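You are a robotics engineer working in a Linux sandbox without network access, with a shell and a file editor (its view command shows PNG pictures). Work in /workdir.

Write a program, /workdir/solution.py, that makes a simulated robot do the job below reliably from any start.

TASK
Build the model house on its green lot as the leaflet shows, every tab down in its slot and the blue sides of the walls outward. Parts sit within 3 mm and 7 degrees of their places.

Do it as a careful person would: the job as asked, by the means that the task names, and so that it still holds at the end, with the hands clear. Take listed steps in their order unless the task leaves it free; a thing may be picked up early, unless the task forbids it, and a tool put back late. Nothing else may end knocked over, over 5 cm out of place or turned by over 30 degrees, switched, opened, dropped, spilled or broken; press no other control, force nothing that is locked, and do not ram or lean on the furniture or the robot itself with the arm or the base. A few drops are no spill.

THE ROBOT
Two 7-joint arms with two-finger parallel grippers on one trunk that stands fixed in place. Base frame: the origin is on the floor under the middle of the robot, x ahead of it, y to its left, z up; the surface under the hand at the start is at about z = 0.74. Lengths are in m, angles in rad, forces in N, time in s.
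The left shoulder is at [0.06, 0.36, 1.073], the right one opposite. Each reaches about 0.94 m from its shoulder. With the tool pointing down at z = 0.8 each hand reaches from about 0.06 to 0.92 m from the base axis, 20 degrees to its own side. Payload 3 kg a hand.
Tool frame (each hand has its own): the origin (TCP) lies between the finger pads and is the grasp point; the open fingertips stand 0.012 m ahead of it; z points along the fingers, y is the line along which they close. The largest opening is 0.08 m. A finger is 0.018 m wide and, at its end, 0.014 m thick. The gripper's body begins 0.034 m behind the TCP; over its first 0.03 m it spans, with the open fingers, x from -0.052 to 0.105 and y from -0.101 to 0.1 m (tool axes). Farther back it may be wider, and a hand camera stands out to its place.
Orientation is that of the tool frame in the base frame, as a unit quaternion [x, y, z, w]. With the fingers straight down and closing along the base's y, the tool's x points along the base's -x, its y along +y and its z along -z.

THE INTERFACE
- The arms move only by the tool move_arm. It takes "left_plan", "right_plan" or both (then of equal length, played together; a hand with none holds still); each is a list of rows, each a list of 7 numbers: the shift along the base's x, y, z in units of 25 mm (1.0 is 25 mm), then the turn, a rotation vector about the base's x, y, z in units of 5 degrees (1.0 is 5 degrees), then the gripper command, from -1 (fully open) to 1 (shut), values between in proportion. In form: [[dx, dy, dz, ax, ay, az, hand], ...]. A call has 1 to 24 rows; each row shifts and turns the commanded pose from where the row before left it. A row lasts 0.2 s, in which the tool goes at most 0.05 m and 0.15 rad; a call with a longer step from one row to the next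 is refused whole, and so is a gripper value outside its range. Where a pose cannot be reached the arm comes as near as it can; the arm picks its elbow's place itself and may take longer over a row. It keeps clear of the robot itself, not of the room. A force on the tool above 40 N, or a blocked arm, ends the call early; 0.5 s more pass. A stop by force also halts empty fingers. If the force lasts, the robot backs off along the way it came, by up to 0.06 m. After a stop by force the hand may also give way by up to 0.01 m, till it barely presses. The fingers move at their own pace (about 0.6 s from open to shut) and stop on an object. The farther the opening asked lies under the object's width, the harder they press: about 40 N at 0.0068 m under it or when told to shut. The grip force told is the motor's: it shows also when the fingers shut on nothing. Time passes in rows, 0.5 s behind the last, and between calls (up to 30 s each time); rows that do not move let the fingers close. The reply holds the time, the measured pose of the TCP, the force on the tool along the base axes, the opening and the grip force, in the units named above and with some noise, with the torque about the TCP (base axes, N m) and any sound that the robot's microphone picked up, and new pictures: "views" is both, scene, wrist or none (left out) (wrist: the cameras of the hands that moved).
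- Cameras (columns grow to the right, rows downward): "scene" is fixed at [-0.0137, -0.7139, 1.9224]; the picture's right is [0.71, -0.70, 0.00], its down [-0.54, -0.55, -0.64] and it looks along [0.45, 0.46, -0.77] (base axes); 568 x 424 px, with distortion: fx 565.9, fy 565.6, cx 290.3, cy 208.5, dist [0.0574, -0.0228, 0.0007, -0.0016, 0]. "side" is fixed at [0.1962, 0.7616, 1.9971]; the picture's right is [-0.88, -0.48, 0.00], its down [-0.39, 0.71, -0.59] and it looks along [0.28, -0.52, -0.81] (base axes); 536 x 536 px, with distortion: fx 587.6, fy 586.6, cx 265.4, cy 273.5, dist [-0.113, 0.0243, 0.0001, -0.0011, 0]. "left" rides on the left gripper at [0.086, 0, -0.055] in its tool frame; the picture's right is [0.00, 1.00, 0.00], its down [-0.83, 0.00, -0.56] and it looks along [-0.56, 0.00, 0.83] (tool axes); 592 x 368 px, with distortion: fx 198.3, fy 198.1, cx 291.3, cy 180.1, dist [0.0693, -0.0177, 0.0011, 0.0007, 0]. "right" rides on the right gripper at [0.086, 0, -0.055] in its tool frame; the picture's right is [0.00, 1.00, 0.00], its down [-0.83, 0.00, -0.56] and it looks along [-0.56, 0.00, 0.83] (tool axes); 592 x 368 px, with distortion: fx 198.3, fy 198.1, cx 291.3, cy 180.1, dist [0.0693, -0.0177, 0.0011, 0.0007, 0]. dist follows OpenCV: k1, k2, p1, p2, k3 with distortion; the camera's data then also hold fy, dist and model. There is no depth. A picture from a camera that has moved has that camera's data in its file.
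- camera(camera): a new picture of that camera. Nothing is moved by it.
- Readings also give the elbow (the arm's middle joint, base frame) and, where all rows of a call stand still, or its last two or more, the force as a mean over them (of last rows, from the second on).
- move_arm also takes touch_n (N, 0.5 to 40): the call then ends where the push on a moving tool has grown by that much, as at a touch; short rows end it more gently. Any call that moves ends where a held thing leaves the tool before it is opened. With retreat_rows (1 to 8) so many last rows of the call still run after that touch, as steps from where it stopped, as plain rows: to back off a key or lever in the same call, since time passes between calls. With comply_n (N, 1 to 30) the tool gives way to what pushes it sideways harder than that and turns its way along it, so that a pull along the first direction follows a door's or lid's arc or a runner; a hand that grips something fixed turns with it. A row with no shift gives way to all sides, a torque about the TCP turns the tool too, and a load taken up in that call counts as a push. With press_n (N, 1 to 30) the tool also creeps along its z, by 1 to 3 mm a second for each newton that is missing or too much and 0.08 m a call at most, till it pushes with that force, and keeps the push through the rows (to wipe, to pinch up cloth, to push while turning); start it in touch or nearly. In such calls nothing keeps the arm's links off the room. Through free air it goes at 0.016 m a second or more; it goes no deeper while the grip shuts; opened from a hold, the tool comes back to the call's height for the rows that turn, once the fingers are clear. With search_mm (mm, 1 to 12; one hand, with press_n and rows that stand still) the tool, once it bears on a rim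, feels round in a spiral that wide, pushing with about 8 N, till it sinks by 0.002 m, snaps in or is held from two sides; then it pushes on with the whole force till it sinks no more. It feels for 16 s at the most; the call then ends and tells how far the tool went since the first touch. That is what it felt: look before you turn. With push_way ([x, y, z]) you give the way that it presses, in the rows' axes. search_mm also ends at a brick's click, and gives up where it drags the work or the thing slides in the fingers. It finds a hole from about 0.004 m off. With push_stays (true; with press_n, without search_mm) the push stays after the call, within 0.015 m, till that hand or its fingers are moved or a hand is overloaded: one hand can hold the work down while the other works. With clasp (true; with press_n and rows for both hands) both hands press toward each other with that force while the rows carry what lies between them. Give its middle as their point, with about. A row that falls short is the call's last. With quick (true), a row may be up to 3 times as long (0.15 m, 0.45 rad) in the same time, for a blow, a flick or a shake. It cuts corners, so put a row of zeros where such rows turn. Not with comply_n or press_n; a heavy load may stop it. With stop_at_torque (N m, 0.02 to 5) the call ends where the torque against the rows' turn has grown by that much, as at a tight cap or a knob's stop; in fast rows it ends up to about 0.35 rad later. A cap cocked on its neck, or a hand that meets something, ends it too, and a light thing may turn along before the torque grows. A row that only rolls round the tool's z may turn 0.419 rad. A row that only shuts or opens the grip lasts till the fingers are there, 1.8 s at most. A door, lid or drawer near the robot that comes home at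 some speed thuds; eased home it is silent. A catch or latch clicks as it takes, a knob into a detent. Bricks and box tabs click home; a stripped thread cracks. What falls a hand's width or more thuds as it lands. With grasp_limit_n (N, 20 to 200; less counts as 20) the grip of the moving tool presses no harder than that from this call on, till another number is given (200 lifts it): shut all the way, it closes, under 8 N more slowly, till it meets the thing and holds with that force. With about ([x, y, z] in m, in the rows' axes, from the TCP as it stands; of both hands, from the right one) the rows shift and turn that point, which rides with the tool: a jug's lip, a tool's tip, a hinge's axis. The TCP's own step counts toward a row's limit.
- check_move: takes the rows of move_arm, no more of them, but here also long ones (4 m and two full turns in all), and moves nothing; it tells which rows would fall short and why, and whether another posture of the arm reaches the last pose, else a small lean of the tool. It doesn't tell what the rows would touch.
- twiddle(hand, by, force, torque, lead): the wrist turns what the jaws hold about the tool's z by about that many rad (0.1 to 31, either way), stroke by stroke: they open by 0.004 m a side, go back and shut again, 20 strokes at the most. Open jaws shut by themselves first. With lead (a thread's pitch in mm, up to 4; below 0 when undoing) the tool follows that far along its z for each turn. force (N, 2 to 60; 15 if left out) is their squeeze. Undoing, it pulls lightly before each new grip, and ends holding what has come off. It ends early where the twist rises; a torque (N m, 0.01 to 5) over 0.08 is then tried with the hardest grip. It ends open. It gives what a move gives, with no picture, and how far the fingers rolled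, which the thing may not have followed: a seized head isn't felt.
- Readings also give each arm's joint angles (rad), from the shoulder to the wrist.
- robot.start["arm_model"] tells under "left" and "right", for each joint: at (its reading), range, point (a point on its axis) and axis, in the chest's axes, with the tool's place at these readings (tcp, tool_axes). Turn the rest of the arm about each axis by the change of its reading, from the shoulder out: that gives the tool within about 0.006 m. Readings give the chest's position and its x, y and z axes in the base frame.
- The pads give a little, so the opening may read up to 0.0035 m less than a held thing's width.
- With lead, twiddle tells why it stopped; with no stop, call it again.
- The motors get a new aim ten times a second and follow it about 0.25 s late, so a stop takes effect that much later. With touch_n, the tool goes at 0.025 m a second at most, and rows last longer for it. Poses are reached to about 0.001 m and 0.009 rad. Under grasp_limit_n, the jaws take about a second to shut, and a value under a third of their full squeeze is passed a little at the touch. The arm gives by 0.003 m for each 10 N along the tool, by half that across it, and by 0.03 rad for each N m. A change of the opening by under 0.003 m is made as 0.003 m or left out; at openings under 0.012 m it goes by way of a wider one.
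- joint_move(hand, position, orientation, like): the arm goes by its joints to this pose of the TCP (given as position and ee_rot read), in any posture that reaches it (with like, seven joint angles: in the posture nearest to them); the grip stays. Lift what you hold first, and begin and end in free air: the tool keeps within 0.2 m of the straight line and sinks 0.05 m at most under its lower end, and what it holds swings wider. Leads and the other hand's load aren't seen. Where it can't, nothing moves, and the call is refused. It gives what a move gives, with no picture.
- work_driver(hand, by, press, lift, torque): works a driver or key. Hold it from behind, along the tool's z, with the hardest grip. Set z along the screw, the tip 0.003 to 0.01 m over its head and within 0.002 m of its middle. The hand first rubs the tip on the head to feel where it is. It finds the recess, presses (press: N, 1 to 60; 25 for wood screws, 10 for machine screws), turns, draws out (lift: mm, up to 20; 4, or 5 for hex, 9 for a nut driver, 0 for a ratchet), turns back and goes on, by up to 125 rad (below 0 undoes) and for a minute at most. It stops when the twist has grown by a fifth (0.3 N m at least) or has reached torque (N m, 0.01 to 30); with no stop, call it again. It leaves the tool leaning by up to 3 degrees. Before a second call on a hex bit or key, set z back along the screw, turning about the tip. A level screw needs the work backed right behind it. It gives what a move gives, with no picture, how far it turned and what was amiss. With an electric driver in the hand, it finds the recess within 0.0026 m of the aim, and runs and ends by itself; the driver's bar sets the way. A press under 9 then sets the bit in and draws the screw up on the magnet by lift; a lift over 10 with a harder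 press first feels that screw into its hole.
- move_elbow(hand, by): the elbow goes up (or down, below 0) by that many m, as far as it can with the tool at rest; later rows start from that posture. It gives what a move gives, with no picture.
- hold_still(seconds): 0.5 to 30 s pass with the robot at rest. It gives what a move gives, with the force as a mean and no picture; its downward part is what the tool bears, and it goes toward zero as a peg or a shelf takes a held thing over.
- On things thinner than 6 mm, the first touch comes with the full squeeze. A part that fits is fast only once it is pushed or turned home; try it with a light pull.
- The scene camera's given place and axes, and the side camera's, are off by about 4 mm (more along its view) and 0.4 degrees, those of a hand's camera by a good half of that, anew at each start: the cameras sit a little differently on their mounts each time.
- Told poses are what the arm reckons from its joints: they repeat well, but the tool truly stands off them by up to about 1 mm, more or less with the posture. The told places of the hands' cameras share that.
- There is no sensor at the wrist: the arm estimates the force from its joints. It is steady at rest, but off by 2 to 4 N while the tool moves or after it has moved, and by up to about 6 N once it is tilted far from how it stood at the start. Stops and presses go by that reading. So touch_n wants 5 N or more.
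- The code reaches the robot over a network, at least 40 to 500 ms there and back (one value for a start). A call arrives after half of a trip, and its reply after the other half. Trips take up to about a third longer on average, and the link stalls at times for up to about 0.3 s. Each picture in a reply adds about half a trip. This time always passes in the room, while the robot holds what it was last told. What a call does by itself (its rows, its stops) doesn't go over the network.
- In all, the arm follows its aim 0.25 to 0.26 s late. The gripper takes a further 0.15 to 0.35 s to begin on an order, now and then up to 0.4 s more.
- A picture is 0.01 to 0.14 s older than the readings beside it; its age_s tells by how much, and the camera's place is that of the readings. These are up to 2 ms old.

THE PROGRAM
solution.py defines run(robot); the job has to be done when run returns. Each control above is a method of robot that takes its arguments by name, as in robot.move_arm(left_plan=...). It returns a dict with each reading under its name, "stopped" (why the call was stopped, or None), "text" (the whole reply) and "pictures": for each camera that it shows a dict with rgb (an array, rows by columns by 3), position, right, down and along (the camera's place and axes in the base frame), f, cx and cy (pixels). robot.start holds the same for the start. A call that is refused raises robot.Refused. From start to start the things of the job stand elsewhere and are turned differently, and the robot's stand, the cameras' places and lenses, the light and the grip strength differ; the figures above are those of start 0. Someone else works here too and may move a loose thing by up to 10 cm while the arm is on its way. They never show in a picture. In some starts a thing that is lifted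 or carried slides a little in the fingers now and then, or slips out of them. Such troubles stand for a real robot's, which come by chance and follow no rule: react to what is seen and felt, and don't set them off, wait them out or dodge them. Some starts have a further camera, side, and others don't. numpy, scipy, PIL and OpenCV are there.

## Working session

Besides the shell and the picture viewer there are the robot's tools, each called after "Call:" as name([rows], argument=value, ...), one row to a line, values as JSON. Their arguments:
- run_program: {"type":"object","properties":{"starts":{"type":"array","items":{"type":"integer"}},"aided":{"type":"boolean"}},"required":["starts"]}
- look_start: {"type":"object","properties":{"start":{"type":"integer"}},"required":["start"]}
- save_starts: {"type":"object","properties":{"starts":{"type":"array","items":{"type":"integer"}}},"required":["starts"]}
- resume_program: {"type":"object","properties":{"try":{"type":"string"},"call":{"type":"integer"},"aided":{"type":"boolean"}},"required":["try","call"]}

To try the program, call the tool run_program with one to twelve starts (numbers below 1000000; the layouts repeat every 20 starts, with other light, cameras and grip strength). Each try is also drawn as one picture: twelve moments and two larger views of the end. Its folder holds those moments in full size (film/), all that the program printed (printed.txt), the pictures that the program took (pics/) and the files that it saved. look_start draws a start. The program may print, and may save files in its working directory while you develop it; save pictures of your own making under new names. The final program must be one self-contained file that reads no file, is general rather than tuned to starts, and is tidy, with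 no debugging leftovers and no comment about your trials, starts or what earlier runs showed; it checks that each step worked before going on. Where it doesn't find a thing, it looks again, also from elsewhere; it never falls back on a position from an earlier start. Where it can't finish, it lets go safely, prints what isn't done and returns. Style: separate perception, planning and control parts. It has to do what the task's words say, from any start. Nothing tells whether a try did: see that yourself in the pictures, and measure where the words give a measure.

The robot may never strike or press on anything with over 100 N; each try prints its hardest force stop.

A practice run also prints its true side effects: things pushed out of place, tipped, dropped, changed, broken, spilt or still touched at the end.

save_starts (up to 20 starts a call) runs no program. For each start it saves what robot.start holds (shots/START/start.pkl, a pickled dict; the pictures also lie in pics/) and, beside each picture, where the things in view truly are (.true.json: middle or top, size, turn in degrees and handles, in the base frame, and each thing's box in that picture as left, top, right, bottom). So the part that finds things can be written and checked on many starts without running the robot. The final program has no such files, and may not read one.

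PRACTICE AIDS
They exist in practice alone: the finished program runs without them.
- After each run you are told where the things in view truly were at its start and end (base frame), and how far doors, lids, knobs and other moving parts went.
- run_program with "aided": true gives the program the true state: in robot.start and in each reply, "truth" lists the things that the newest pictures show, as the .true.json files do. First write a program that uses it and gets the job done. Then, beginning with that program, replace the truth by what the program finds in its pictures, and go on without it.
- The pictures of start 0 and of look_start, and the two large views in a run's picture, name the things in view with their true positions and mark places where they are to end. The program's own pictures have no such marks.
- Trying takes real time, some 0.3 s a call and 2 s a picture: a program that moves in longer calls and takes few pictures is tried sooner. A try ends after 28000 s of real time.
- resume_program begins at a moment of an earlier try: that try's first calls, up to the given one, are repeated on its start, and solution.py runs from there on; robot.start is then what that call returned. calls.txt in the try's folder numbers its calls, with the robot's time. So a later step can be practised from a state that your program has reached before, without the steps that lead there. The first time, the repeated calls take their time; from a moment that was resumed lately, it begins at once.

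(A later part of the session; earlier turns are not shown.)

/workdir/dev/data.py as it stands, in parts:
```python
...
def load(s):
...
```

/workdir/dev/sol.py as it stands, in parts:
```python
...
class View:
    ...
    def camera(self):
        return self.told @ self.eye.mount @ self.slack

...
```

```bash
cd /workdir; sed -n 385,420p runs/031_start224/calls.txt | tr '\n' ';'; echo; python - <<'E'
import glob,json,numpy as np,cv2
for run,lo,hi in(('031_start224',404,440),('031_start228',380,470)):
    fs=[f for f in sorted(glob.glob('runs/%s/pics/*.png'%run)) if lo<=int(f.split('/')[-1][:3])<=hi]
    for f in fs:
        j=json.load(open(f[:-4]+'.json')); print(f.split('/')[-1],np.round(j['position'],3),np.round(j['along'],2),np.round(j['right'],2))
E
sed -n 370,460p runs/031_start228/calls.txt | tr '\n' ';'; grep -n "class Relief" -A42 src/c_perception.py; grep -n "class Table" -A45 src/c_perception.py
```

```text
385 924.7 s camera;386 927.5 s move_arm;387 929.8 s move_arm;388 930.2 s camera;389 930.8 s camera;390 937.6 s move_arm;391 939.7 s move_arm;392 941.3 s move_arm;393 942.8 s move_arm;394 947.3 s move_arm;395 947.7 s camera;396 952.3 s move_arm;397 952.6 s camera;398 958.4 s move_arm;399 960.9 s move_arm;400 961.3 s camera;401 965.5 s move_arm;402 967.7 s move_arm;403 969.2 s move_arm;404 971.5 s move_arm;405 974.4 s move_arm;406 975.7 s move_arm;407 978.0 s move_arm;408 980.0 s move_arm;409 981.8 s move_arm;410 982.2 s camera;411 986.0 s move_arm;412 986.4 s camera;413 992.8 s move_arm;414 994.9 s move_arm;415 995.3 s camera;416 1002.0 s move_arm;417 1004.9 s move_arm;418 1005.3 s camera;419 1009.3 s move_arm;420 1009.6 s camera;
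404_right.png [0.719 0.014 0.921] [-0.55 -0.04 -0.83] [ 0.07 -1.    0.  ]
405_left.png [0.775 0.211 0.966] [-0.49 -0.85 -0.17] [ 0.87 -0.5  -0.  ]
408_right.png [0.718 0.014 0.964] [-0.55 -0.04 -0.83] [ 0.07 -1.    0.  ]
409_left.png [0.775 0.211 0.966] [-0.49 -0.85 -0.17] [ 0.87 -0.5  -0.  ]
413_right.png [ 0.535 -0.564  0.896] [-0.8   0.46 -0.38] [-0.5  -0.87  0.  ]
415_right.png [ 0.354 -0.639  0.897] [ 0.24  0.9  -0.38] [-0.97  0.26  0.  ]
419_right.png [ 0.342 -0.469  0.904] [ 0.31 -0.11 -0.94] [0.33 0.94 0.  ]
428_right.png [0.52  0.022 0.896] [-0.1   0.31 -0.94] [-0.95 -0.32 -0.  ]
429_left.png [0.72  0.024 0.977] [-0.9  -0.21 -0.37] [ 0.23 -0.97  0.  ]
433_right.png [0.521 0.024 0.874] [-0.11  0.31 -0.95] [-0.95 -0.32  0.  ]
434_left.png [0.72  0.024 0.977] [-0.9  -0.21 -0.37] [ 0.23 -0.97  0.  ]
437_right.png [0.518 0.034 0.916] [-0.11  0.31 -0.95] [-0.95 -0.32  0.  ]
439_left.png [0.72  0.024 0.977] [-0.9  -0.21 -0.37] [ 0.23 -0.97  0.  ]
382_right.png [ 0.83  -0.494  0.835] [ 0.69  0.7  -0.18] [-0.71  0.7  -0.  ]
384_right.png [ 0.763 -0.45   0.905] [ 0.41  0.72 -0.56] [-0.87  0.5   0.  ]
387_right.png [ 0.735 -0.24   0.905] [ 0.59 -0.58 -0.56] [0.71 0.71 0.  ]
391_right.png [ 0.823 -0.43   0.887] [-0.04  0.56 -0.83] [-1.   -0.09 -0.01]
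399_right.png [ 0.718 -0.12   0.955] [ 0.02  0.56 -0.83] [-1.    0.04 -0.  ]
400_left.png [0.528 0.191 0.986] [ 0.29 -0.94 -0.18] [0.96 0.29 0.  ]
406_right.png [ 0.718 -0.12   0.92 ] [ 0.03  0.56 -0.83] [-1.    0.04 -0.01]
407_left.png [0.527 0.191 0.987] [ 0.29 -0.94 -0.18] [0.96 0.29 0.  ]
411_right.png [ 0.717 -0.121  0.956] [ 0.03  0.56 -0.83] [-1.    0.04 -0.01]
412_left.png [0.528 0.191 0.986] [ 0.29 -0.94 -0.18] [0.96 0.29 0.  ]
417_right.png [ 0.62  -0.644  0.897] [-0.47  0.8  -0.38] [-0.86 -0.5   0.01]
420_right.png [ 0.695 -0.462  0.897] [-0.9   0.2  -0.38] [-0.22 -0.98  0.  ]
424_right.png [ 0.468 -0.494  0.896] [ 0.44 -0.08 -0.89] [ 0.19  0.98 -0.  ]
432_right.png [ 0.584 -0.227  0.886] [ 0.25  0.38 -0.89] [-0.84  0.54 -0.  ]
433_left.png [0.623 0.096 0.926] [-0.   -0.98 -0.17] [ 1. -0.  0.]
437_right.png [ 0.585 -0.226  0.863] [ 0.24  0.38 -0.89] [-0.84  0.54  0.01]
438_left.png [0.623 0.096 0.926] [-0.   -0.98 -0.17] [ 1. -0.  0.]
441_right.png [ 0.589 -0.221  0.908] [ 0.24  0.38 -0.89] [-0.84  0.54  0.01]
442_left.png [0.623 0.096 0.926] [-0.   -0.98 -0.17] [ 1. -0.  0.]
447_right.png [ 0.801 -0.365  0.929] [ 0.83  0.01 -0.56] [-0.01  1.    0.  ]
449_right.png [ 0.824 -0.499  0.893] [ 0.65  0.66 -0.38] [-0.71  0.71  0.  ]
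452_right.png [ 0.819 -0.446  0.871] [ 0.8   0.47 -0.38] [-0.5   0.86  0.  ]
454_right.png [ 0.819 -0.285  0.872] [ 0.8  -0.46 -0.38] [0.5  0.87 0.  ]
456_right.png [ 0.801 -0.366  0.93 ] [ 0.83  0.   -0.56] [-0.  1. -0.]
458_right.png [ 0.824 -0.499  0.892] [ 0.65  0.66 -0.38] [-0.71  0.71  0.  ]
461_right.png [ 0.818 -0.446  0.87 ] [ 0.8   0.46 -0.37] [-0.5   0.87 -0.  ]
463_right.png [ 0.818 -0.284  0.871] [ 0.8  -0.46 -0.37] [0.5  0.86 0.  ]
465_right.png [ 0.801 -0.366  0.929] [ 0.83  0.   -0.56] [-0.  1. -0.]
467_right.png [ 0.824 -0.5    0.892] [ 0.65  0.66 -0.37] [-0.71  0.7  -0.  ]
470_right.png [ 0.819 -0.446  0.871] [ 0.8   0.47 -0.37] [-0.5   0.86 -0.  ]
370 823.6 s move_arm;371 827.5 s move_arm;372 827.8 s camera;373 830.2 s move_arm;374 831.3 s move_elbow;375 831.6 s camera;376 834.0 s move_arm;377 839.6 s move_arm;378 840.7 s move_arm;379 841.0 s camera;380 844.9 s move_arm;381 847.4 s move_arm;382 849.2 s move_arm;383 851.4 s move_arm;384 856.2 s move_arm;385 861.1 s move_arm;386 861.3 s camera;387 861.8 s camera;388 867.0 s move_arm;389 870.8 s move_arm;390 871.9 s move_arm;391 872.1 s camera;392 872.6 s camera;393 875.7 s move_arm;394 877.9 s move_arm;395 878.1 s camera;396 878.5 s camera;397 883.3 s move_arm;398 884.4 s move_arm;399 885.8 s move_arm;400 888.5 s move_arm;401 888.8 s camera;402 891.1 s move_arm;403 891.4 s camera;404 923.0 s move_arm;405 923.3 s camera;406 926.1 s move_arm;407 926.3 s camera;408 958.4 s move_arm;409 958.6 s camera;410 961.0 s move_arm;411 961.2 s camera;412 992.8 s move_arm;413 993.1 s camera;414 995.8 s move_arm;415 996.1 s camera;416 1028.1 s move_arm;417 1028.4 s camera;418 1030.7 s move_arm;419 1031.0 s camera;420 1062.5 s move_arm;421 1062.8 s camera;422 1065.6 s move_arm;423 1067.1 s move_elbow;424 1067.3 s camera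;425 1099.4 s move_arm;426 1099.6 s camera;427 1102.0 s move_arm;428 1103.5 s move_elbow;429 1103.7 s camera;430 1135.2 s move_arm;431 1135.4 s camera;432 1138.2 s move_arm;433 1139.6 s move_elbow;434 1139.8 s camera;435 1172.0 s move_arm;436 1172.2 s camera;437 1174.6 s move_arm;438 1174.8 s camera;439 1206.5 s move_arm;440 1206.7 s camera;441 1209.6 s move_arm;442 1209.9 s camera;443 1241.9 s move_arm;444 1242.2 s camera;445 1244.5 s move_arm;446 1244.8 s camera;447 1276.2 s move_arm;448 1276.5 s camera;449 1279.2 s move_arm;450 1279.5 s camera;451 1311.5 s move_arm;452 1311.8 s camera;453 1314.9 s move_arm;454 1315.1 s camera;455 1346.7 s move_arm;456 1347.0 s camera;457 1349.9 s move_arm;458 1351.3 s move_elbow;459 1351.5 s camera;460 1383.6 s move_arm;405:class Relief:
406-    """The height of the known things over the table, seen from straight above."""
407-    CELL, ABOVE = 3 * MM, 60.0
408-
409-    def __init__(self, things, table):
410-        self.table, self.corner = table, np.array([0.1, 1.0])
411-        camera = shift(self.corner, table.height + self.ABOVE) @ turn(EX, np.pi)
412-        canvas = Canvas((self.ABOVE / self.CELL, np.zeros(2)), np.zeros((670, 400), np.uint8),
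413-                        np.full((670, 400), 1 / self.ABOVE))
414-        self.heights = camera[2, 3] - 1 / canvas.draw(things, camera).nearness
415-
416-    def at(self, points):
417-        cells = ((points[..., :2] - self.corner) * (1, -1) / self.CELL + 0.5).astype(int)
418-        return self.heights[np.clip(cells[..., 1], 0, 669), np.clip(cells[..., 0], 0, 399)]
419-
420-    def rest(self, kind, poses):
421-        """The poses lowered or raised until they touch."""
422-        points = kind.body.wire[::len(kind.body.wire) // 100 + 1] @ poses[:, :3, :3].transpose(0, 2, 1)
423-        points += poses[:, None, :3, 3]
424-        poses = poses.copy()
425-        poses[:, 2, 3] += (self.at(points) - points[..., 2]).max(1)
426-        return poses
427-
428-
429-def lowest(kind, poses):
430-    return (poses[..., 2, :3] @ kind.body.corners.T).min(-1) + poses[..., 2, 3]
431-
432-
433-def unexplained_spots(kind, views, table, count, near=None):
434-    """The places (x, y) that show most of this kind's colours where no known thing accounts for them."""
435-    cell = 6 * MM
436-    low, high = table.low, table.high
437-    if near is not None:
438-        low, high = np.maximum(low, near[0][:2] - near[1]), np.minimum(high, near[0][:2] + near[1])
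439-    if (high - low < 2 * cell).any():
440-        return []
441-    grid = table.grid(low, high, cell)
442-    paints = np.flatnonzero(np.bincount(kind.skin.paint) > 0.15 * len(kind.skin.paint))
443-    strength = np.zeros(grid.shape[:2], np.float32)
444-    for height in (6, 20, 35, 55, 75, 100):
445-        total, seen = 0, 1
446-        for view in views:
447-            local = apply(inverse(view.camera).astype(np.float32), grid + np.float32(height * MM) * EZ)
124:class Table:
125-    """The table top: its height, the corners of the part known to be there, and the flat bases that stand on it."""
126-
127-    def __init__(self, bases):
128-        self.height, self.low, self.high = 0.74, np.array([0.35, -0.55]), np.array([1.1, 0.55])
129-        self.bases = bases
130-
131-    def support(self, point):
132-        """The height of the level surface under a point."""
133-        under = [base for base in self.bases if base.pose is not None
134-                 and (np.abs(apply(inverse(base.pose), point)) < base.kind.body.high)[:2].all()]
135-        return max((base.pose[2, 3] for base in under), default=self.height)
136-
137-    def grid(self, low, high, cell):
138-        xs, ys = [np.arange(low[k], high[k], cell) for k in (0, 1)]
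139-        return np.stack(np.meshgrid(xs, ys, [self.height], indexing='ij'), -1)[:, :, 0].astype(np.float32)
140-
141-    def inset(self, point):
142-        """How far a point lies inside the edges."""
143-        return np.minimum(point[:2] - self.low, self.high - point[:2]).min()
144-
145-    def find_edges(self, views):
146-        """Its near and side edges are the innermost steps in brightness that run all the way along."""
147-        xs, steps = self.brightness_steps(views, (0.2, -0.45), (0.4, 0.45), 0)
148-        self.low[0] = xs[steps > 0.08].max(initial=0.28)
149-        ys, steps = self.brightness_steps(views, (0.45, -0.95), (1.05, 0.95), 1)
150-        for corner, side in ((self.low, -1), (self.high, 1)):
151-            corner[1] = side * np.abs(ys[(side * ys > 0.45) & (steps > 0.08)]).min(initial=0.75)
152-
153-    def brightness_steps(self, views, low, high, axis):
154-        """Places along one axis, and the typical change in brightness at each."""
155-        grid, steps = np.moveaxis(self.grid(low, high, 5 * MM), axis, 1), []
156-        for view in views:
157-            local = apply(inverse(view.camera), grid)
158-            index = view.index(view.pixels(local))
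159-            light = np.where(view.blind.take(index) | (local[..., 2] < 0.05), np.nan, view.rgb[..., 1].take(index))
160-            steps.append(np.abs(np.log((light[:, 2:] + DARK_FLOOR) / (light[:, :-2] + DARK_FLOOR))))
161-        return grid[0, 1:-1, axis], np.ma.median(np.ma.masked_invalid(np.vstack(steps)), 0).filled(0)
162-
163-
164-class Eye:
165-    """What has been learnt about one hand's camera: its true place on the mount, and its colour cast."""
166-
167-    def __init__(self):
168-        self.mount = np.eye(4)
169-        self.table_colour = None
```

```bash
cd /workdir; cp solution.py /tmp/solution_031.py; cat > solution.py <<'E'
def run(robot):
    r = robot.start
    print(r['t'], r.get('stopped'), r['right_position'], r['right_ee_rot'], r['right_gripper_width'])
    print(r.get('text', '')[:600])
    for k in range(10):
        r = robot.camera(camera='scene')
        print(round(r['t'], 1), [[round(float(v), 3) for v in t['centre']] for t in r.get('truth', []) if 'cypress' in t['name']])
E
python - <<'E'
import cv2,numpy as np
d='/workdir/runs/031_start224/pics/'
a=[cv2.imread(d+n+'_right.png') for n in('445','447','450','461','463','466')]
cv2.imwrite('/workdir/v/a.png',np.vstack([np.hstack(a[i:i+2]) for i in(0,2,4)]))
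d='/workdir/runs/031_start228/pics/'
a=[cv2.imread(d+n+'_right.png') for n in('447','449','452','454','456','458')]
cv2.imwrite('/workdir/v/b.png',np.vstack([np.hstack(a[i:i+2]) for i in(0,2,4)]))
E
```

```text
(no output)
```

Call:
resume_program(try="031_start224", call=405, aided=true)

```text
start 224: the program crashed; ended at 975 s after 1 calls; force stops 0; side effects: house cypress1 on the floor; picture: runs/032_start224/film.png
truly, at the start (base frame, m): model lot middle [0.622, 0.037, 0.751], turned -176.0 degrees; notched hall wall middle [0.547, 0.268, 0.778], turned 8.0 degrees; cross wall middle [0.542, 0.301, 0.778], turned 8.0 degrees; cross wall middle [0.538, 0.335, 0.778], turned 8.0 degrees; window wall middle [0.533, 0.369, 0.779], turned 8.0 degrees; door wall middle [0.528, 0.402, 0.779], turned 8.0 degrees; gable wall middle [0.523, 0.436, 0.793], turned 8.0 degrees; gable wall middle [0.518, 0.47, 0.793], turned 8.0 degrees; picket fence middle [0.514, 0.503, 0.764], turned 8.0 degrees; model chimney middle [0.574, -0.145, 0.804], turned -89.0 degrees; model porch middle [0.757, -0.114, 0.766], turned 163.0 degrees; model cypress middle [0.617, -0.508, 0.753], turned 136.0 degrees; model cypress middle [0.479, -0.253, 0.753], turned 75.0 degrees; model cherry tree middle [0.396, -0.487, 0.774], turned 61.0 degrees; model yard sign middle [0.402, -0.372, 0.768], turned 39.0 degrees; model roof middle [0.778, -0.3, 0.764], turned 76.0 degrees
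truly, at the end (base frame, m): model lot middle [0.622, 0.037, 0.751], turned -176.0 degrees; notched hall wall middle [0.635, 0.008, 0.783], turned 4.0 degrees; cross wall middle [0.666, 0.01, 0.783], turned -86.0 degrees; cross wall middle [0.603, 0.006, 0.783], turned -86.0 degrees; window wall middle [0.638, -0.044, 0.785], turned 4.0 degrees; door wall middle [0.631, 0.06, 0.785], turned -176.0 degrees; gable wall middle [0.721, 0.014, 0.798], turned 94.0 degrees; gable wall middle [0.548, 0.002, 0.798], turned -86.0 degrees; picket fence middle [0.514, 0.503, 0.764], turned 8.0 degrees; model chimney middle [0.534, 0.001, 0.809], turned -176.0 degrees; model porch middle [0.665, 0.078, 0.78], turned -176.0 degrees; model cypress middle [0.606, -0.683, 0.04], turned -43.0 degrees; model cypress middle [0.479, -0.253, 0.753], turned 75.0 degrees; model cherry tree middle [0.499, 0.089, 0.787], turned -171.0 degrees; model yard sign middle [0.402, -0.372, 0.768], turned 39.0 degrees; model roof middle [0.634, 0.008, 0.836], turned -176.0 degrees
974.4 stopped in row 6 (right hand): the held thing left the tool; the commanded pose is now the measured one [0.6085, -0.5187, 0.8763] [-0.391, 0.915, 0.043, -0.091] 0.0
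t: 974.4
left_position: [0.3602, 0.5001, 1.0997]
left_ee_rot: [0.002, 1.0, 0.0, -0.001]
left_force: [-1.2, -0.1, 0.8]
left_wrist_torque: [0.04, -0.09, -0.14]
left_gripper_width: 0.0781
left_finger_force: 0.0
left_joint angles: [-0.302, -0.719, -0.117, 2.646, -0.082, 1.213, -0.363]
left_elbow: [-0.083, 0.3251, 1.3649]
right_position: [0.6085, -0.5187, 0.8763]
right_ee_rot: [-0.391, 0.915, 0.043, -0.091]
right_force: [-0.1, -0.8, -1.8]
right_wrist_torque: [0.23, 0.02, 0.11]
right_gripper_width: 0.0
right_finger_force: 19.3
right_joint angles: [-0.229, 0.429, -0.044, 1.979, -0.035, 0.93, -1.054]

Traceback (most recent call last):
  File "solution.py", line 7, in run
    print(round(r['t'], 1), [[round(float(v), 3) for v in t['centre']] for t in r.get('truth', []) if 'cypress' in t['name']])
                ~^^^^^
KeyError: 't'
```

View /workdir/v/a.png

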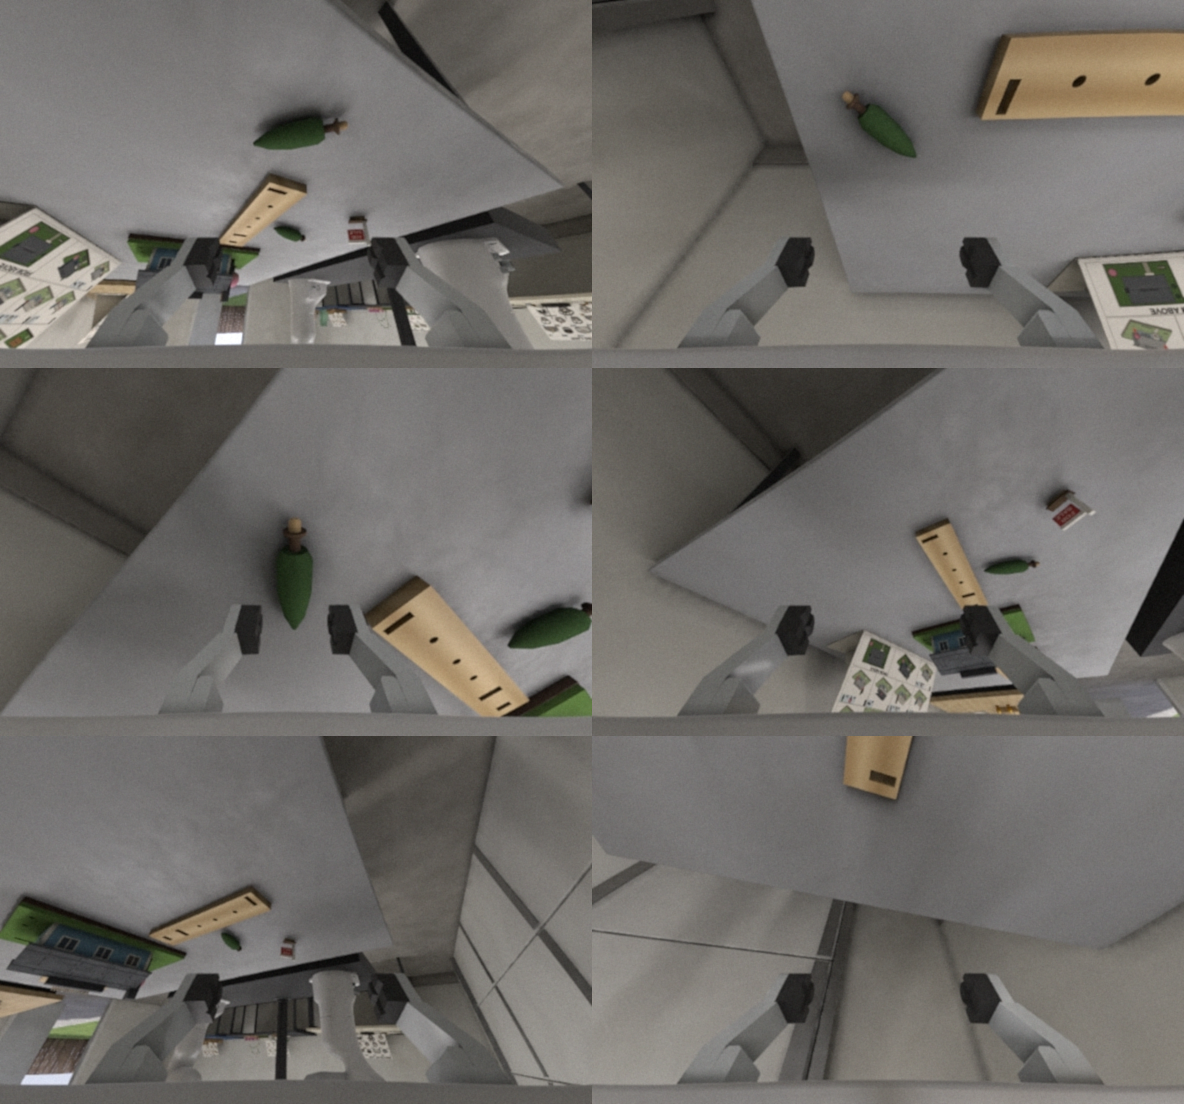

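View /workdir/v/b.png

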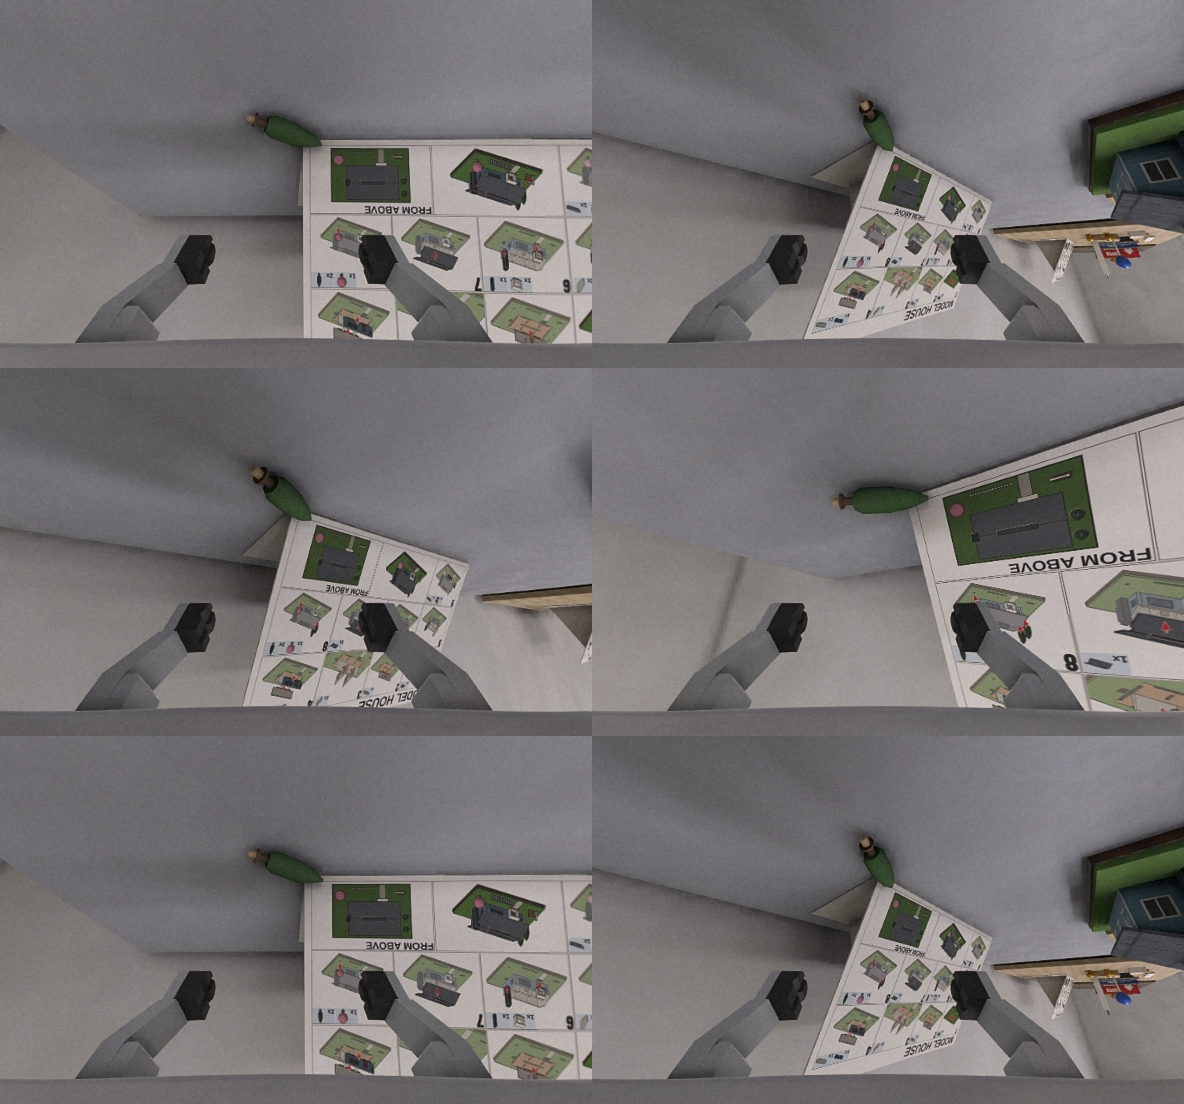

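```bash
cd /workdir; cp /tmp/solution_031.py solution.py; md5sum solution.py; cat dev/see.py; cat dev/track.py; cat dev/route.py; ls -d runs/*/ | wc -l; ls runs/*/log.txt | cut -d/ -f2 | tr '\n' ' '; grep -c "LET GO\|slipped" runs/*/log.txt | grep -v ":0" | tr '\n' ' '
```

```text
c8ee18e233055f00d5a9e8f4de7aaaf0  solution.py
"""see.py RUN scale w h name call[,call..]: state after each call, last two views with overlay, centred on the named (or held) part. Caches states."""
from replay import *
import functools
def states(run,calls):
    f=f'/tmp/{run}.states'; S=pickle.load(open(f,'rb')) if os.path.exists(f) else None
    if S is None:
        m=module(run); S={}; shots=[]
        class F(Fake):
            def __getattr__(s,name):
                g=Fake.__getattr__(s,name)
                def call(**k):
                    b=m._S.builder; W=b.world
                    S[s.n]=dict(poses=[t.pose for t in [W.stand,*W.bases,*W.parts]],table={k:v for k,v in vars(W.table).items() if k!="bases"},hands=[(h.name,h.eye.mount,h.eye.table_colour,h.part and W.parts.index(h.part),h.grasp,h.part_width,h.tool,h.width) for h in b.rig.hands],placed=len(b.placed))
                    return g(**k)
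                return call
        try: m.run(F(run,10**9),open(os.devnull,'w'))
        except Stop: pass
        pickle.dump(S,open(f,'wb'))
    return S
from data import *
def scene(run,n,pics=None):
    """world as believed after call n (just before n+1), with the views of the given calls"""
    S=states(run,0)[n]; w=World(); vars(w.table).update(S['table'])
    for t,p in zip([w.stand,*w.bases,*w.parts],S['poses']): t.pose=p
    eyes={}; w.held=None; w.S=S
    for name,mount,col,part,grasp,pw,tool,width in S['hands']:
        e=eyes[name]=Eye(); e.mount,e.table_colour=mount,col
        if part is not None: w.held,w.tool,w.hand,w.grasp,w.width=w.parts[part],tool,name,grasp,pw
    V=[]; rd=None
    for i,(name,k,r) in enumerate(records(run)):
        if i==0: w.arms=[Arm(h,r) for h in('left','right')]; A=dict(zip(('left','right'),w.arms))
        if name!='camera': rd=r
        elif i in (pics or (n-1,n)):
            h=k['camera']; o='left' if h=='right' else 'right'; w.truth=r.get('truth')
            V.append(View(eyes[h],r['pictures'][h],fingers(tool_of(rd,h),rd[h+'_gripper_width'])+A[o].shape(tool_of(rd,o),rd[o+'_gripper_width'],np.array(rd[o+'_joint angles'])),w.known(),w.table))
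        if i>=n: break
    return w,V
if __name__=='__main__':
    run,sc,W,H,name=sys.argv[1:6]; ims=[]
    for n in sys.argv[6:]:
        pics=list(map(int,n.split(','))); w,V=scene(run,pics[-1],pics if len(pics)>1 else None); p=w.held if name=='held' else w.parts[int(name)]
        ims+=[overlay(v,w.known(w.stand),float(sc),(p.middle,(int(W),int(H)))) for v in V]
    sheet(ims,min(4,len(ims)))
"""track.py RUN name: true place of a thing over the calls of an aided run"""
import sys,pickle,numpy as np
f=open(f'/workdir/runs/{sys.argv[1]}/rec.pkl','rb'); last=None; i=-1
while True:
    try: name,k,r=pickle.load(f)
    except EOFError: break
    i+=1
    if name!='camera': continue
    c=[t for t in r.get('truth') or [] if sys.argv[2] in t['name']]
    if c:
        now=np.array([t['centre'] for t in c])*1e3
        if last is None or now.shape!=last.shape or np.abs(now-last).max()>1: print(i,now.round(1).tolist(),[t.get('tilt') for t in c])
        last=now
from data import *
st=pickle.load(open('/workdir/shots/0/start.pkl','rb')); K={k.name:k for k in vars(sol).values() if isinstance(k,Kind)}
def get(f):
    name,start,goal,o,no,load,things,berths,floor=pickle.load(open(f,'rb')); sc=Obstacles([Thing(K[n],p) for n,p in things]); sc.berths,sc.floor=berths,floor
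    return Arm(name,st),start,goal,o,no,load and Thing(K[load[0]],load[1]),sc
if __name__=='__main__':
  for f in sys.argv[1:]:
    arm,start,goal,o,no,load,sc=a=get(f); import time; t0=time.time(); r=Router(arm,load,sc,start,goal,(o,no)).plan(); print(r and [len(x) for x in r],round(time.time()-t0,1)); print(f,bool(r),start[:3,3],start[:3,2],goal[:3,3],goal[:3,2],o,no,load)
    def worst(T,w):
        c=[(gap(x.kind.body,x.pose,t.kind.body,t.pose,.05),x.kind.name,t.kind.name) for x in arm.shape(T,w)+([Thing(load.kind,T@load.pose)] if load else []) for t in sc.things]; d,x,t=min(c)
        return '%.0f:%s/%s:%.1f'%(d*1e3,x[:3],t[:3],arm.strain(T))
    if not r:
      for end,w in((start,o),(goal,no)):
        for back in(0,.05,.1): print(back,[worst(shift(0,0,h)@backed(end,back),w) for h in(0,.05,.1,.15,.2)])
      print([worst(T,max(o,no)) for T in arm.sweep(start,goal)[::2]])
131
010_start3 010_start6 011_start0 011_start15 011_start3 011_start6 012_start0 012_start10 012_start11 012_start12 012_start13 012_start15 012_start19 012_start2 012_start3 012_start5 012_start6 012_start8 014_start1 014_start14 014_start16 014_start17 014_start18 014_start28 014_start32 014_start35 014_start39 014_start4 014_start7 014_start9 015_start44 015_start49 015_start52 015_start56 015_start57 015_start58 016_start100 016_start101 016_start102 016_start103 016_start104 016_start105 016_start106 016_start107 016_start116 016_start117 017_start104 018_start108 018_start109 018_start110 018_start111 018_start112 018_start113 018_start114 018_start115 018_start118 018_start119 018_start122 019_start114 020_start114 022_start208 023_start200 024_start300 024_start301 024_start303 024_start304 024_start305 024_start306 024_start307 024_start308 024_start309 024_start310 026_start300 027_start303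 028_start301 029_start301 runs/011_start3/log.txt:2 runs/011_start6/log.txt:2 runs/012_start3/log.txt:2 runs/012_start6/log.txt:6 runs/014_start35/log.txt:2 runs/015_start57/log.txt:4 runs/016_start100/log.txt:2 runs/016_start103/log.txt:2 runs/016_start104/log.txt:6 runs/016_start105/log.txt:4 runs/016_start116/log.txt:4 runs/018_start108/log.txt:2 runs/024_start300/log.txt:14 runs/024_start301/log.txt:33 runs/024_start303/log.txt:49 runs/024_start304/log.txt:31 runs/024_start305/log.txt:33 runs/024_start306/log.txt:24 runs/024_start307/log.txt:29 runs/024_start308/log.txt:20 runs/024_start309/log.txt:29 runs/024_start310/log.txt:43 runs/029_start301/log.txt:2 
```

```bash
cd /workdir; sed -n 40,218p src/a_geometry.py
```

```text
        T[:3, 3] = position
    return T


def frames(across, along, positions):
    """Many poses at once, from their y axes, z axes and origins."""
    across, along, positions = np.broadcast_arrays(across, along, positions)
    T = np.zeros(along.shape[:-1] + (4, 4))
    T[..., :3, :], T[..., 3, 3] = np.stack([np.cross(across, along), across, along, positions], -1), 1
    return T


def shift(*vector):
    return pose(position=np.hstack(vector))


def turn(axis, angle=1.0):
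    return pose(cv2.Rodrigues(np.asarray(axis, float) * angle)[0])


def inverse(T):
    return np.linalg.inv(T)


def apply(T, points):
    return points @ T[:3, :3].T + T[:3, 3]


def rotvec(R):
    return Rotation.from_matrix(R[:3, :3]).as_rotvec()


def bring(a, b):
    """The smallest turn that brings direction a onto direction b."""
    axis = np.cross(a, b)
    if np.linalg.norm(axis) < 1e-9:
        axis = np.cross(a, [0.6, 0.8, 0.0] if abs(a[2]) > 0.5 else EZ)
    return turn(unit(axis), np.arccos(np.clip(np.dot(unit(a), unit(b)), -1, 1)))


def angle_between(A, B):
    return np.arccos(np.clip(((A[:3, :3] * B[:3, :3]).sum() - 1) / 2, -1, 1))


def distance_between(A, B):
    return np.linalg.norm(A[:3, 3] - B[:3, 3])


def heading(T):
    return np.arctan2(T[1, 0], T[0, 0])


def flat_pose(x, y, z, yaw):
    return shift(x, y, z) @ turn(EZ, yaw)


def nudge(T, step):
    """The pose shifted by step[:3] and turned about its own origin by step[3:]."""
    return pose(turn(step[3:])[:3, :3] @ T[:3, :3], T[:3, 3] + step[:3])


def difference(A, B):
    """The step that nudges B into A."""
    return np.r_[A[:3, 3] - B[:3, 3], rotvec(A[:3, :3] @ B[:3, :3].T)]


def between(A, B, stride, swing):
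    """Poses on the straight way from A (left out) to B, at most stride and swing apart."""
    step = difference(B, A)
    count = int(max(1, np.ceil(np.linalg.norm(step[:3]) / stride), np.ceil(np.linalg.norm(step[3:]) / swing)))
    return [nudge(A, step * (k + 1) / count) for k in range(count)]


def along_line(a, b, spacing):
    count = max(1, int(round(np.linalg.norm(b - a) / spacing)))
    return a + (np.arange(count)[:, None] + 0.5) / count * (b - a)


def sphere_points(count):
    steps = np.arange(count) + 0.5
    height, angle = 1 - 2 * steps / count, steps * np.pi * (1 + 5 ** 0.5)
    return np.c_[np.sqrt(1 - height ** 2) * np.cos(angle), np.sqrt(1 - height ** 2) * np.sin(angle), height]


class Solid:
    """A convex polyhedron, given by its corners in millimetres."""

    def __init__(self, corners, paint=None, rounded=False):
        hull = ConvexHull(np.asarray(corners, float) * MM)
        self.points = hull.points[hull.vertices]
        self.rounded = rounded
        planes = []
        for plane in hull.equations:
            if not planes or np.abs(np.array(planes) - plane).max(1).min() > 1e-6:
                planes.append(plane)
        self.planes = np.array(planes)
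        self.faces, self.sides = [], {}
        for k, plane in enumerate(self.planes):
            ring = np.flatnonzero(np.abs(self.points @ plane[:3] + plane[3]) < 1e-7)
            spokes = self.points[ring] - self.points[ring].mean(0)
            ring = ring[np.argsort(np.arctan2(spokes @ np.cross(plane[:3], spokes[0]), spokes @ spokes[0]))]
            self.faces.append(ring)
            for a, b in zip(ring, np.roll(ring, -1)):
                self.sides.setdefault((min(a, b), max(a, b)), []).append(k)
        self.paints = [paint(plane[:3]) if callable(paint) else paint for plane in self.planes]

    def wire(self, spacing):
        """Corners and points along the edges."""
        lines = [along_line(self.points[a], self.points[b], spacing) for a, b in self.sides
                 if np.linalg.norm(self.points[a] - self.points[b]) > spacing]
        return np.vstack([self.points] + lines)


class Body:
    """A union of convex solids, for tests of clearance and of sight."""

    def __init__(self, solids, spacing=5 * MM):
        self.solids = solids
        self.planes = np.vstack([s.planes for s in solids]).astype(np.float32)
        self.firsts = np.cumsum([0] + [len(s.planes) for s in solids[:-1]])
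        self.corners = np.vstack([s.points for s in solids])
        self.wire = np.vstack([s.wire(spacing) for s in solids])
        self.low, self.high = self.corners.min(0), self.corners.max(0)
        self.middle = (self.low + self.high) / 2
        self.radius = np.linalg.norm(self.corners - self.middle, axis=1).max()

    def heights(self, points):
        return self.planes[:, :3] @ points.T.astype(np.float32) + self.planes[:, 3:]

    def distance(self, points):
        """Signed distance of points (in the body's frame) from it; never overestimated."""
        return np.maximum.reduceat(self.heights(points), self.firsts).min(0)

    def nearest(self, points, within):
        near = ((points > self.low - within) & (points < self.high + within)).all(1)
        return min(within, self.distance(points[near]).min()) if near.any() else within

    def hides(self, points, eye, slack=0.25 * MM):
        """Which points the body hides from the eye (both in the body's frame)."""
        start = self.heights(points) + slack
        fall = start - (self.heights(eye[None]) + slack)
        crossing = start / np.where(np.abs(fall) < 1e-9, 1e-9, fall)
        enter = np.maximum.reduceat(np.where(fall > -1e-9, crossing, 0), self.firsts)
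        leave = np.minimum.reduceat(np.where(fall > -1e-9, 1, crossing), self.firsts)
        return (np.maximum(enter, 0) < np.minimum(leave, 1)).any(0)

    def free_run(self, points, way):
        """How far the body goes along a way till it first meets one of the points (both in its frame)."""
        closing = self.planes[:, :3] @ way[:, None]
        crossing = self.heights(points) / np.where(np.abs(closing) < 1e-6, 1e-6, closing)
        enter = np.maximum.reduceat(np.where(closing > -1e-6, crossing, -np.inf), self.firsts)
        leave = np.minimum.reduceat(np.where(closing > -1e-6, np.inf, crossing), self.firsts)
        return enter[enter < leave].min(initial=np.inf)


def gap(body_a, pose_a, body_b, pose_b, within=0.03):
    """Clearance between two placed bodies, told up to `within`; below zero where they overlap."""
    relative = inverse(pose_b) @ pose_a
    middle = apply(relative, body_a.middle)
    if np.linalg.norm(middle - np.clip(middle, body_b.low, body_b.high)) > body_a.radius + within:
        return within
    return min(body_b.nearest(apply(relative, body_a.wire), within),
               body_a.nearest(apply(inverse(relative), body_b.wire), within))


def box(x, y, z):
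    """Corners of a box; each argument is a span or a half-width."""
    return list(itertools.product(*[(-s, s) if np.isscalar(s) else s for s in (x, y, z)]))


def slab(outline, y):
    """Corners of an outline in the x-z plane, drawn out along y."""
    return [(x, side, z) for x, z in outline for side in ((-y, y) if np.isscalar(y) else y)]


def lathe(profile, sides=16):
    """Corners of a profile of (radius, height) pairs, spun about z."""
    angles = np.arange(sides) * 2 * np.pi / sides
    return [(r * np.cos(a), r * np.sin(a), z) for r, z in profile for a in angles]
```

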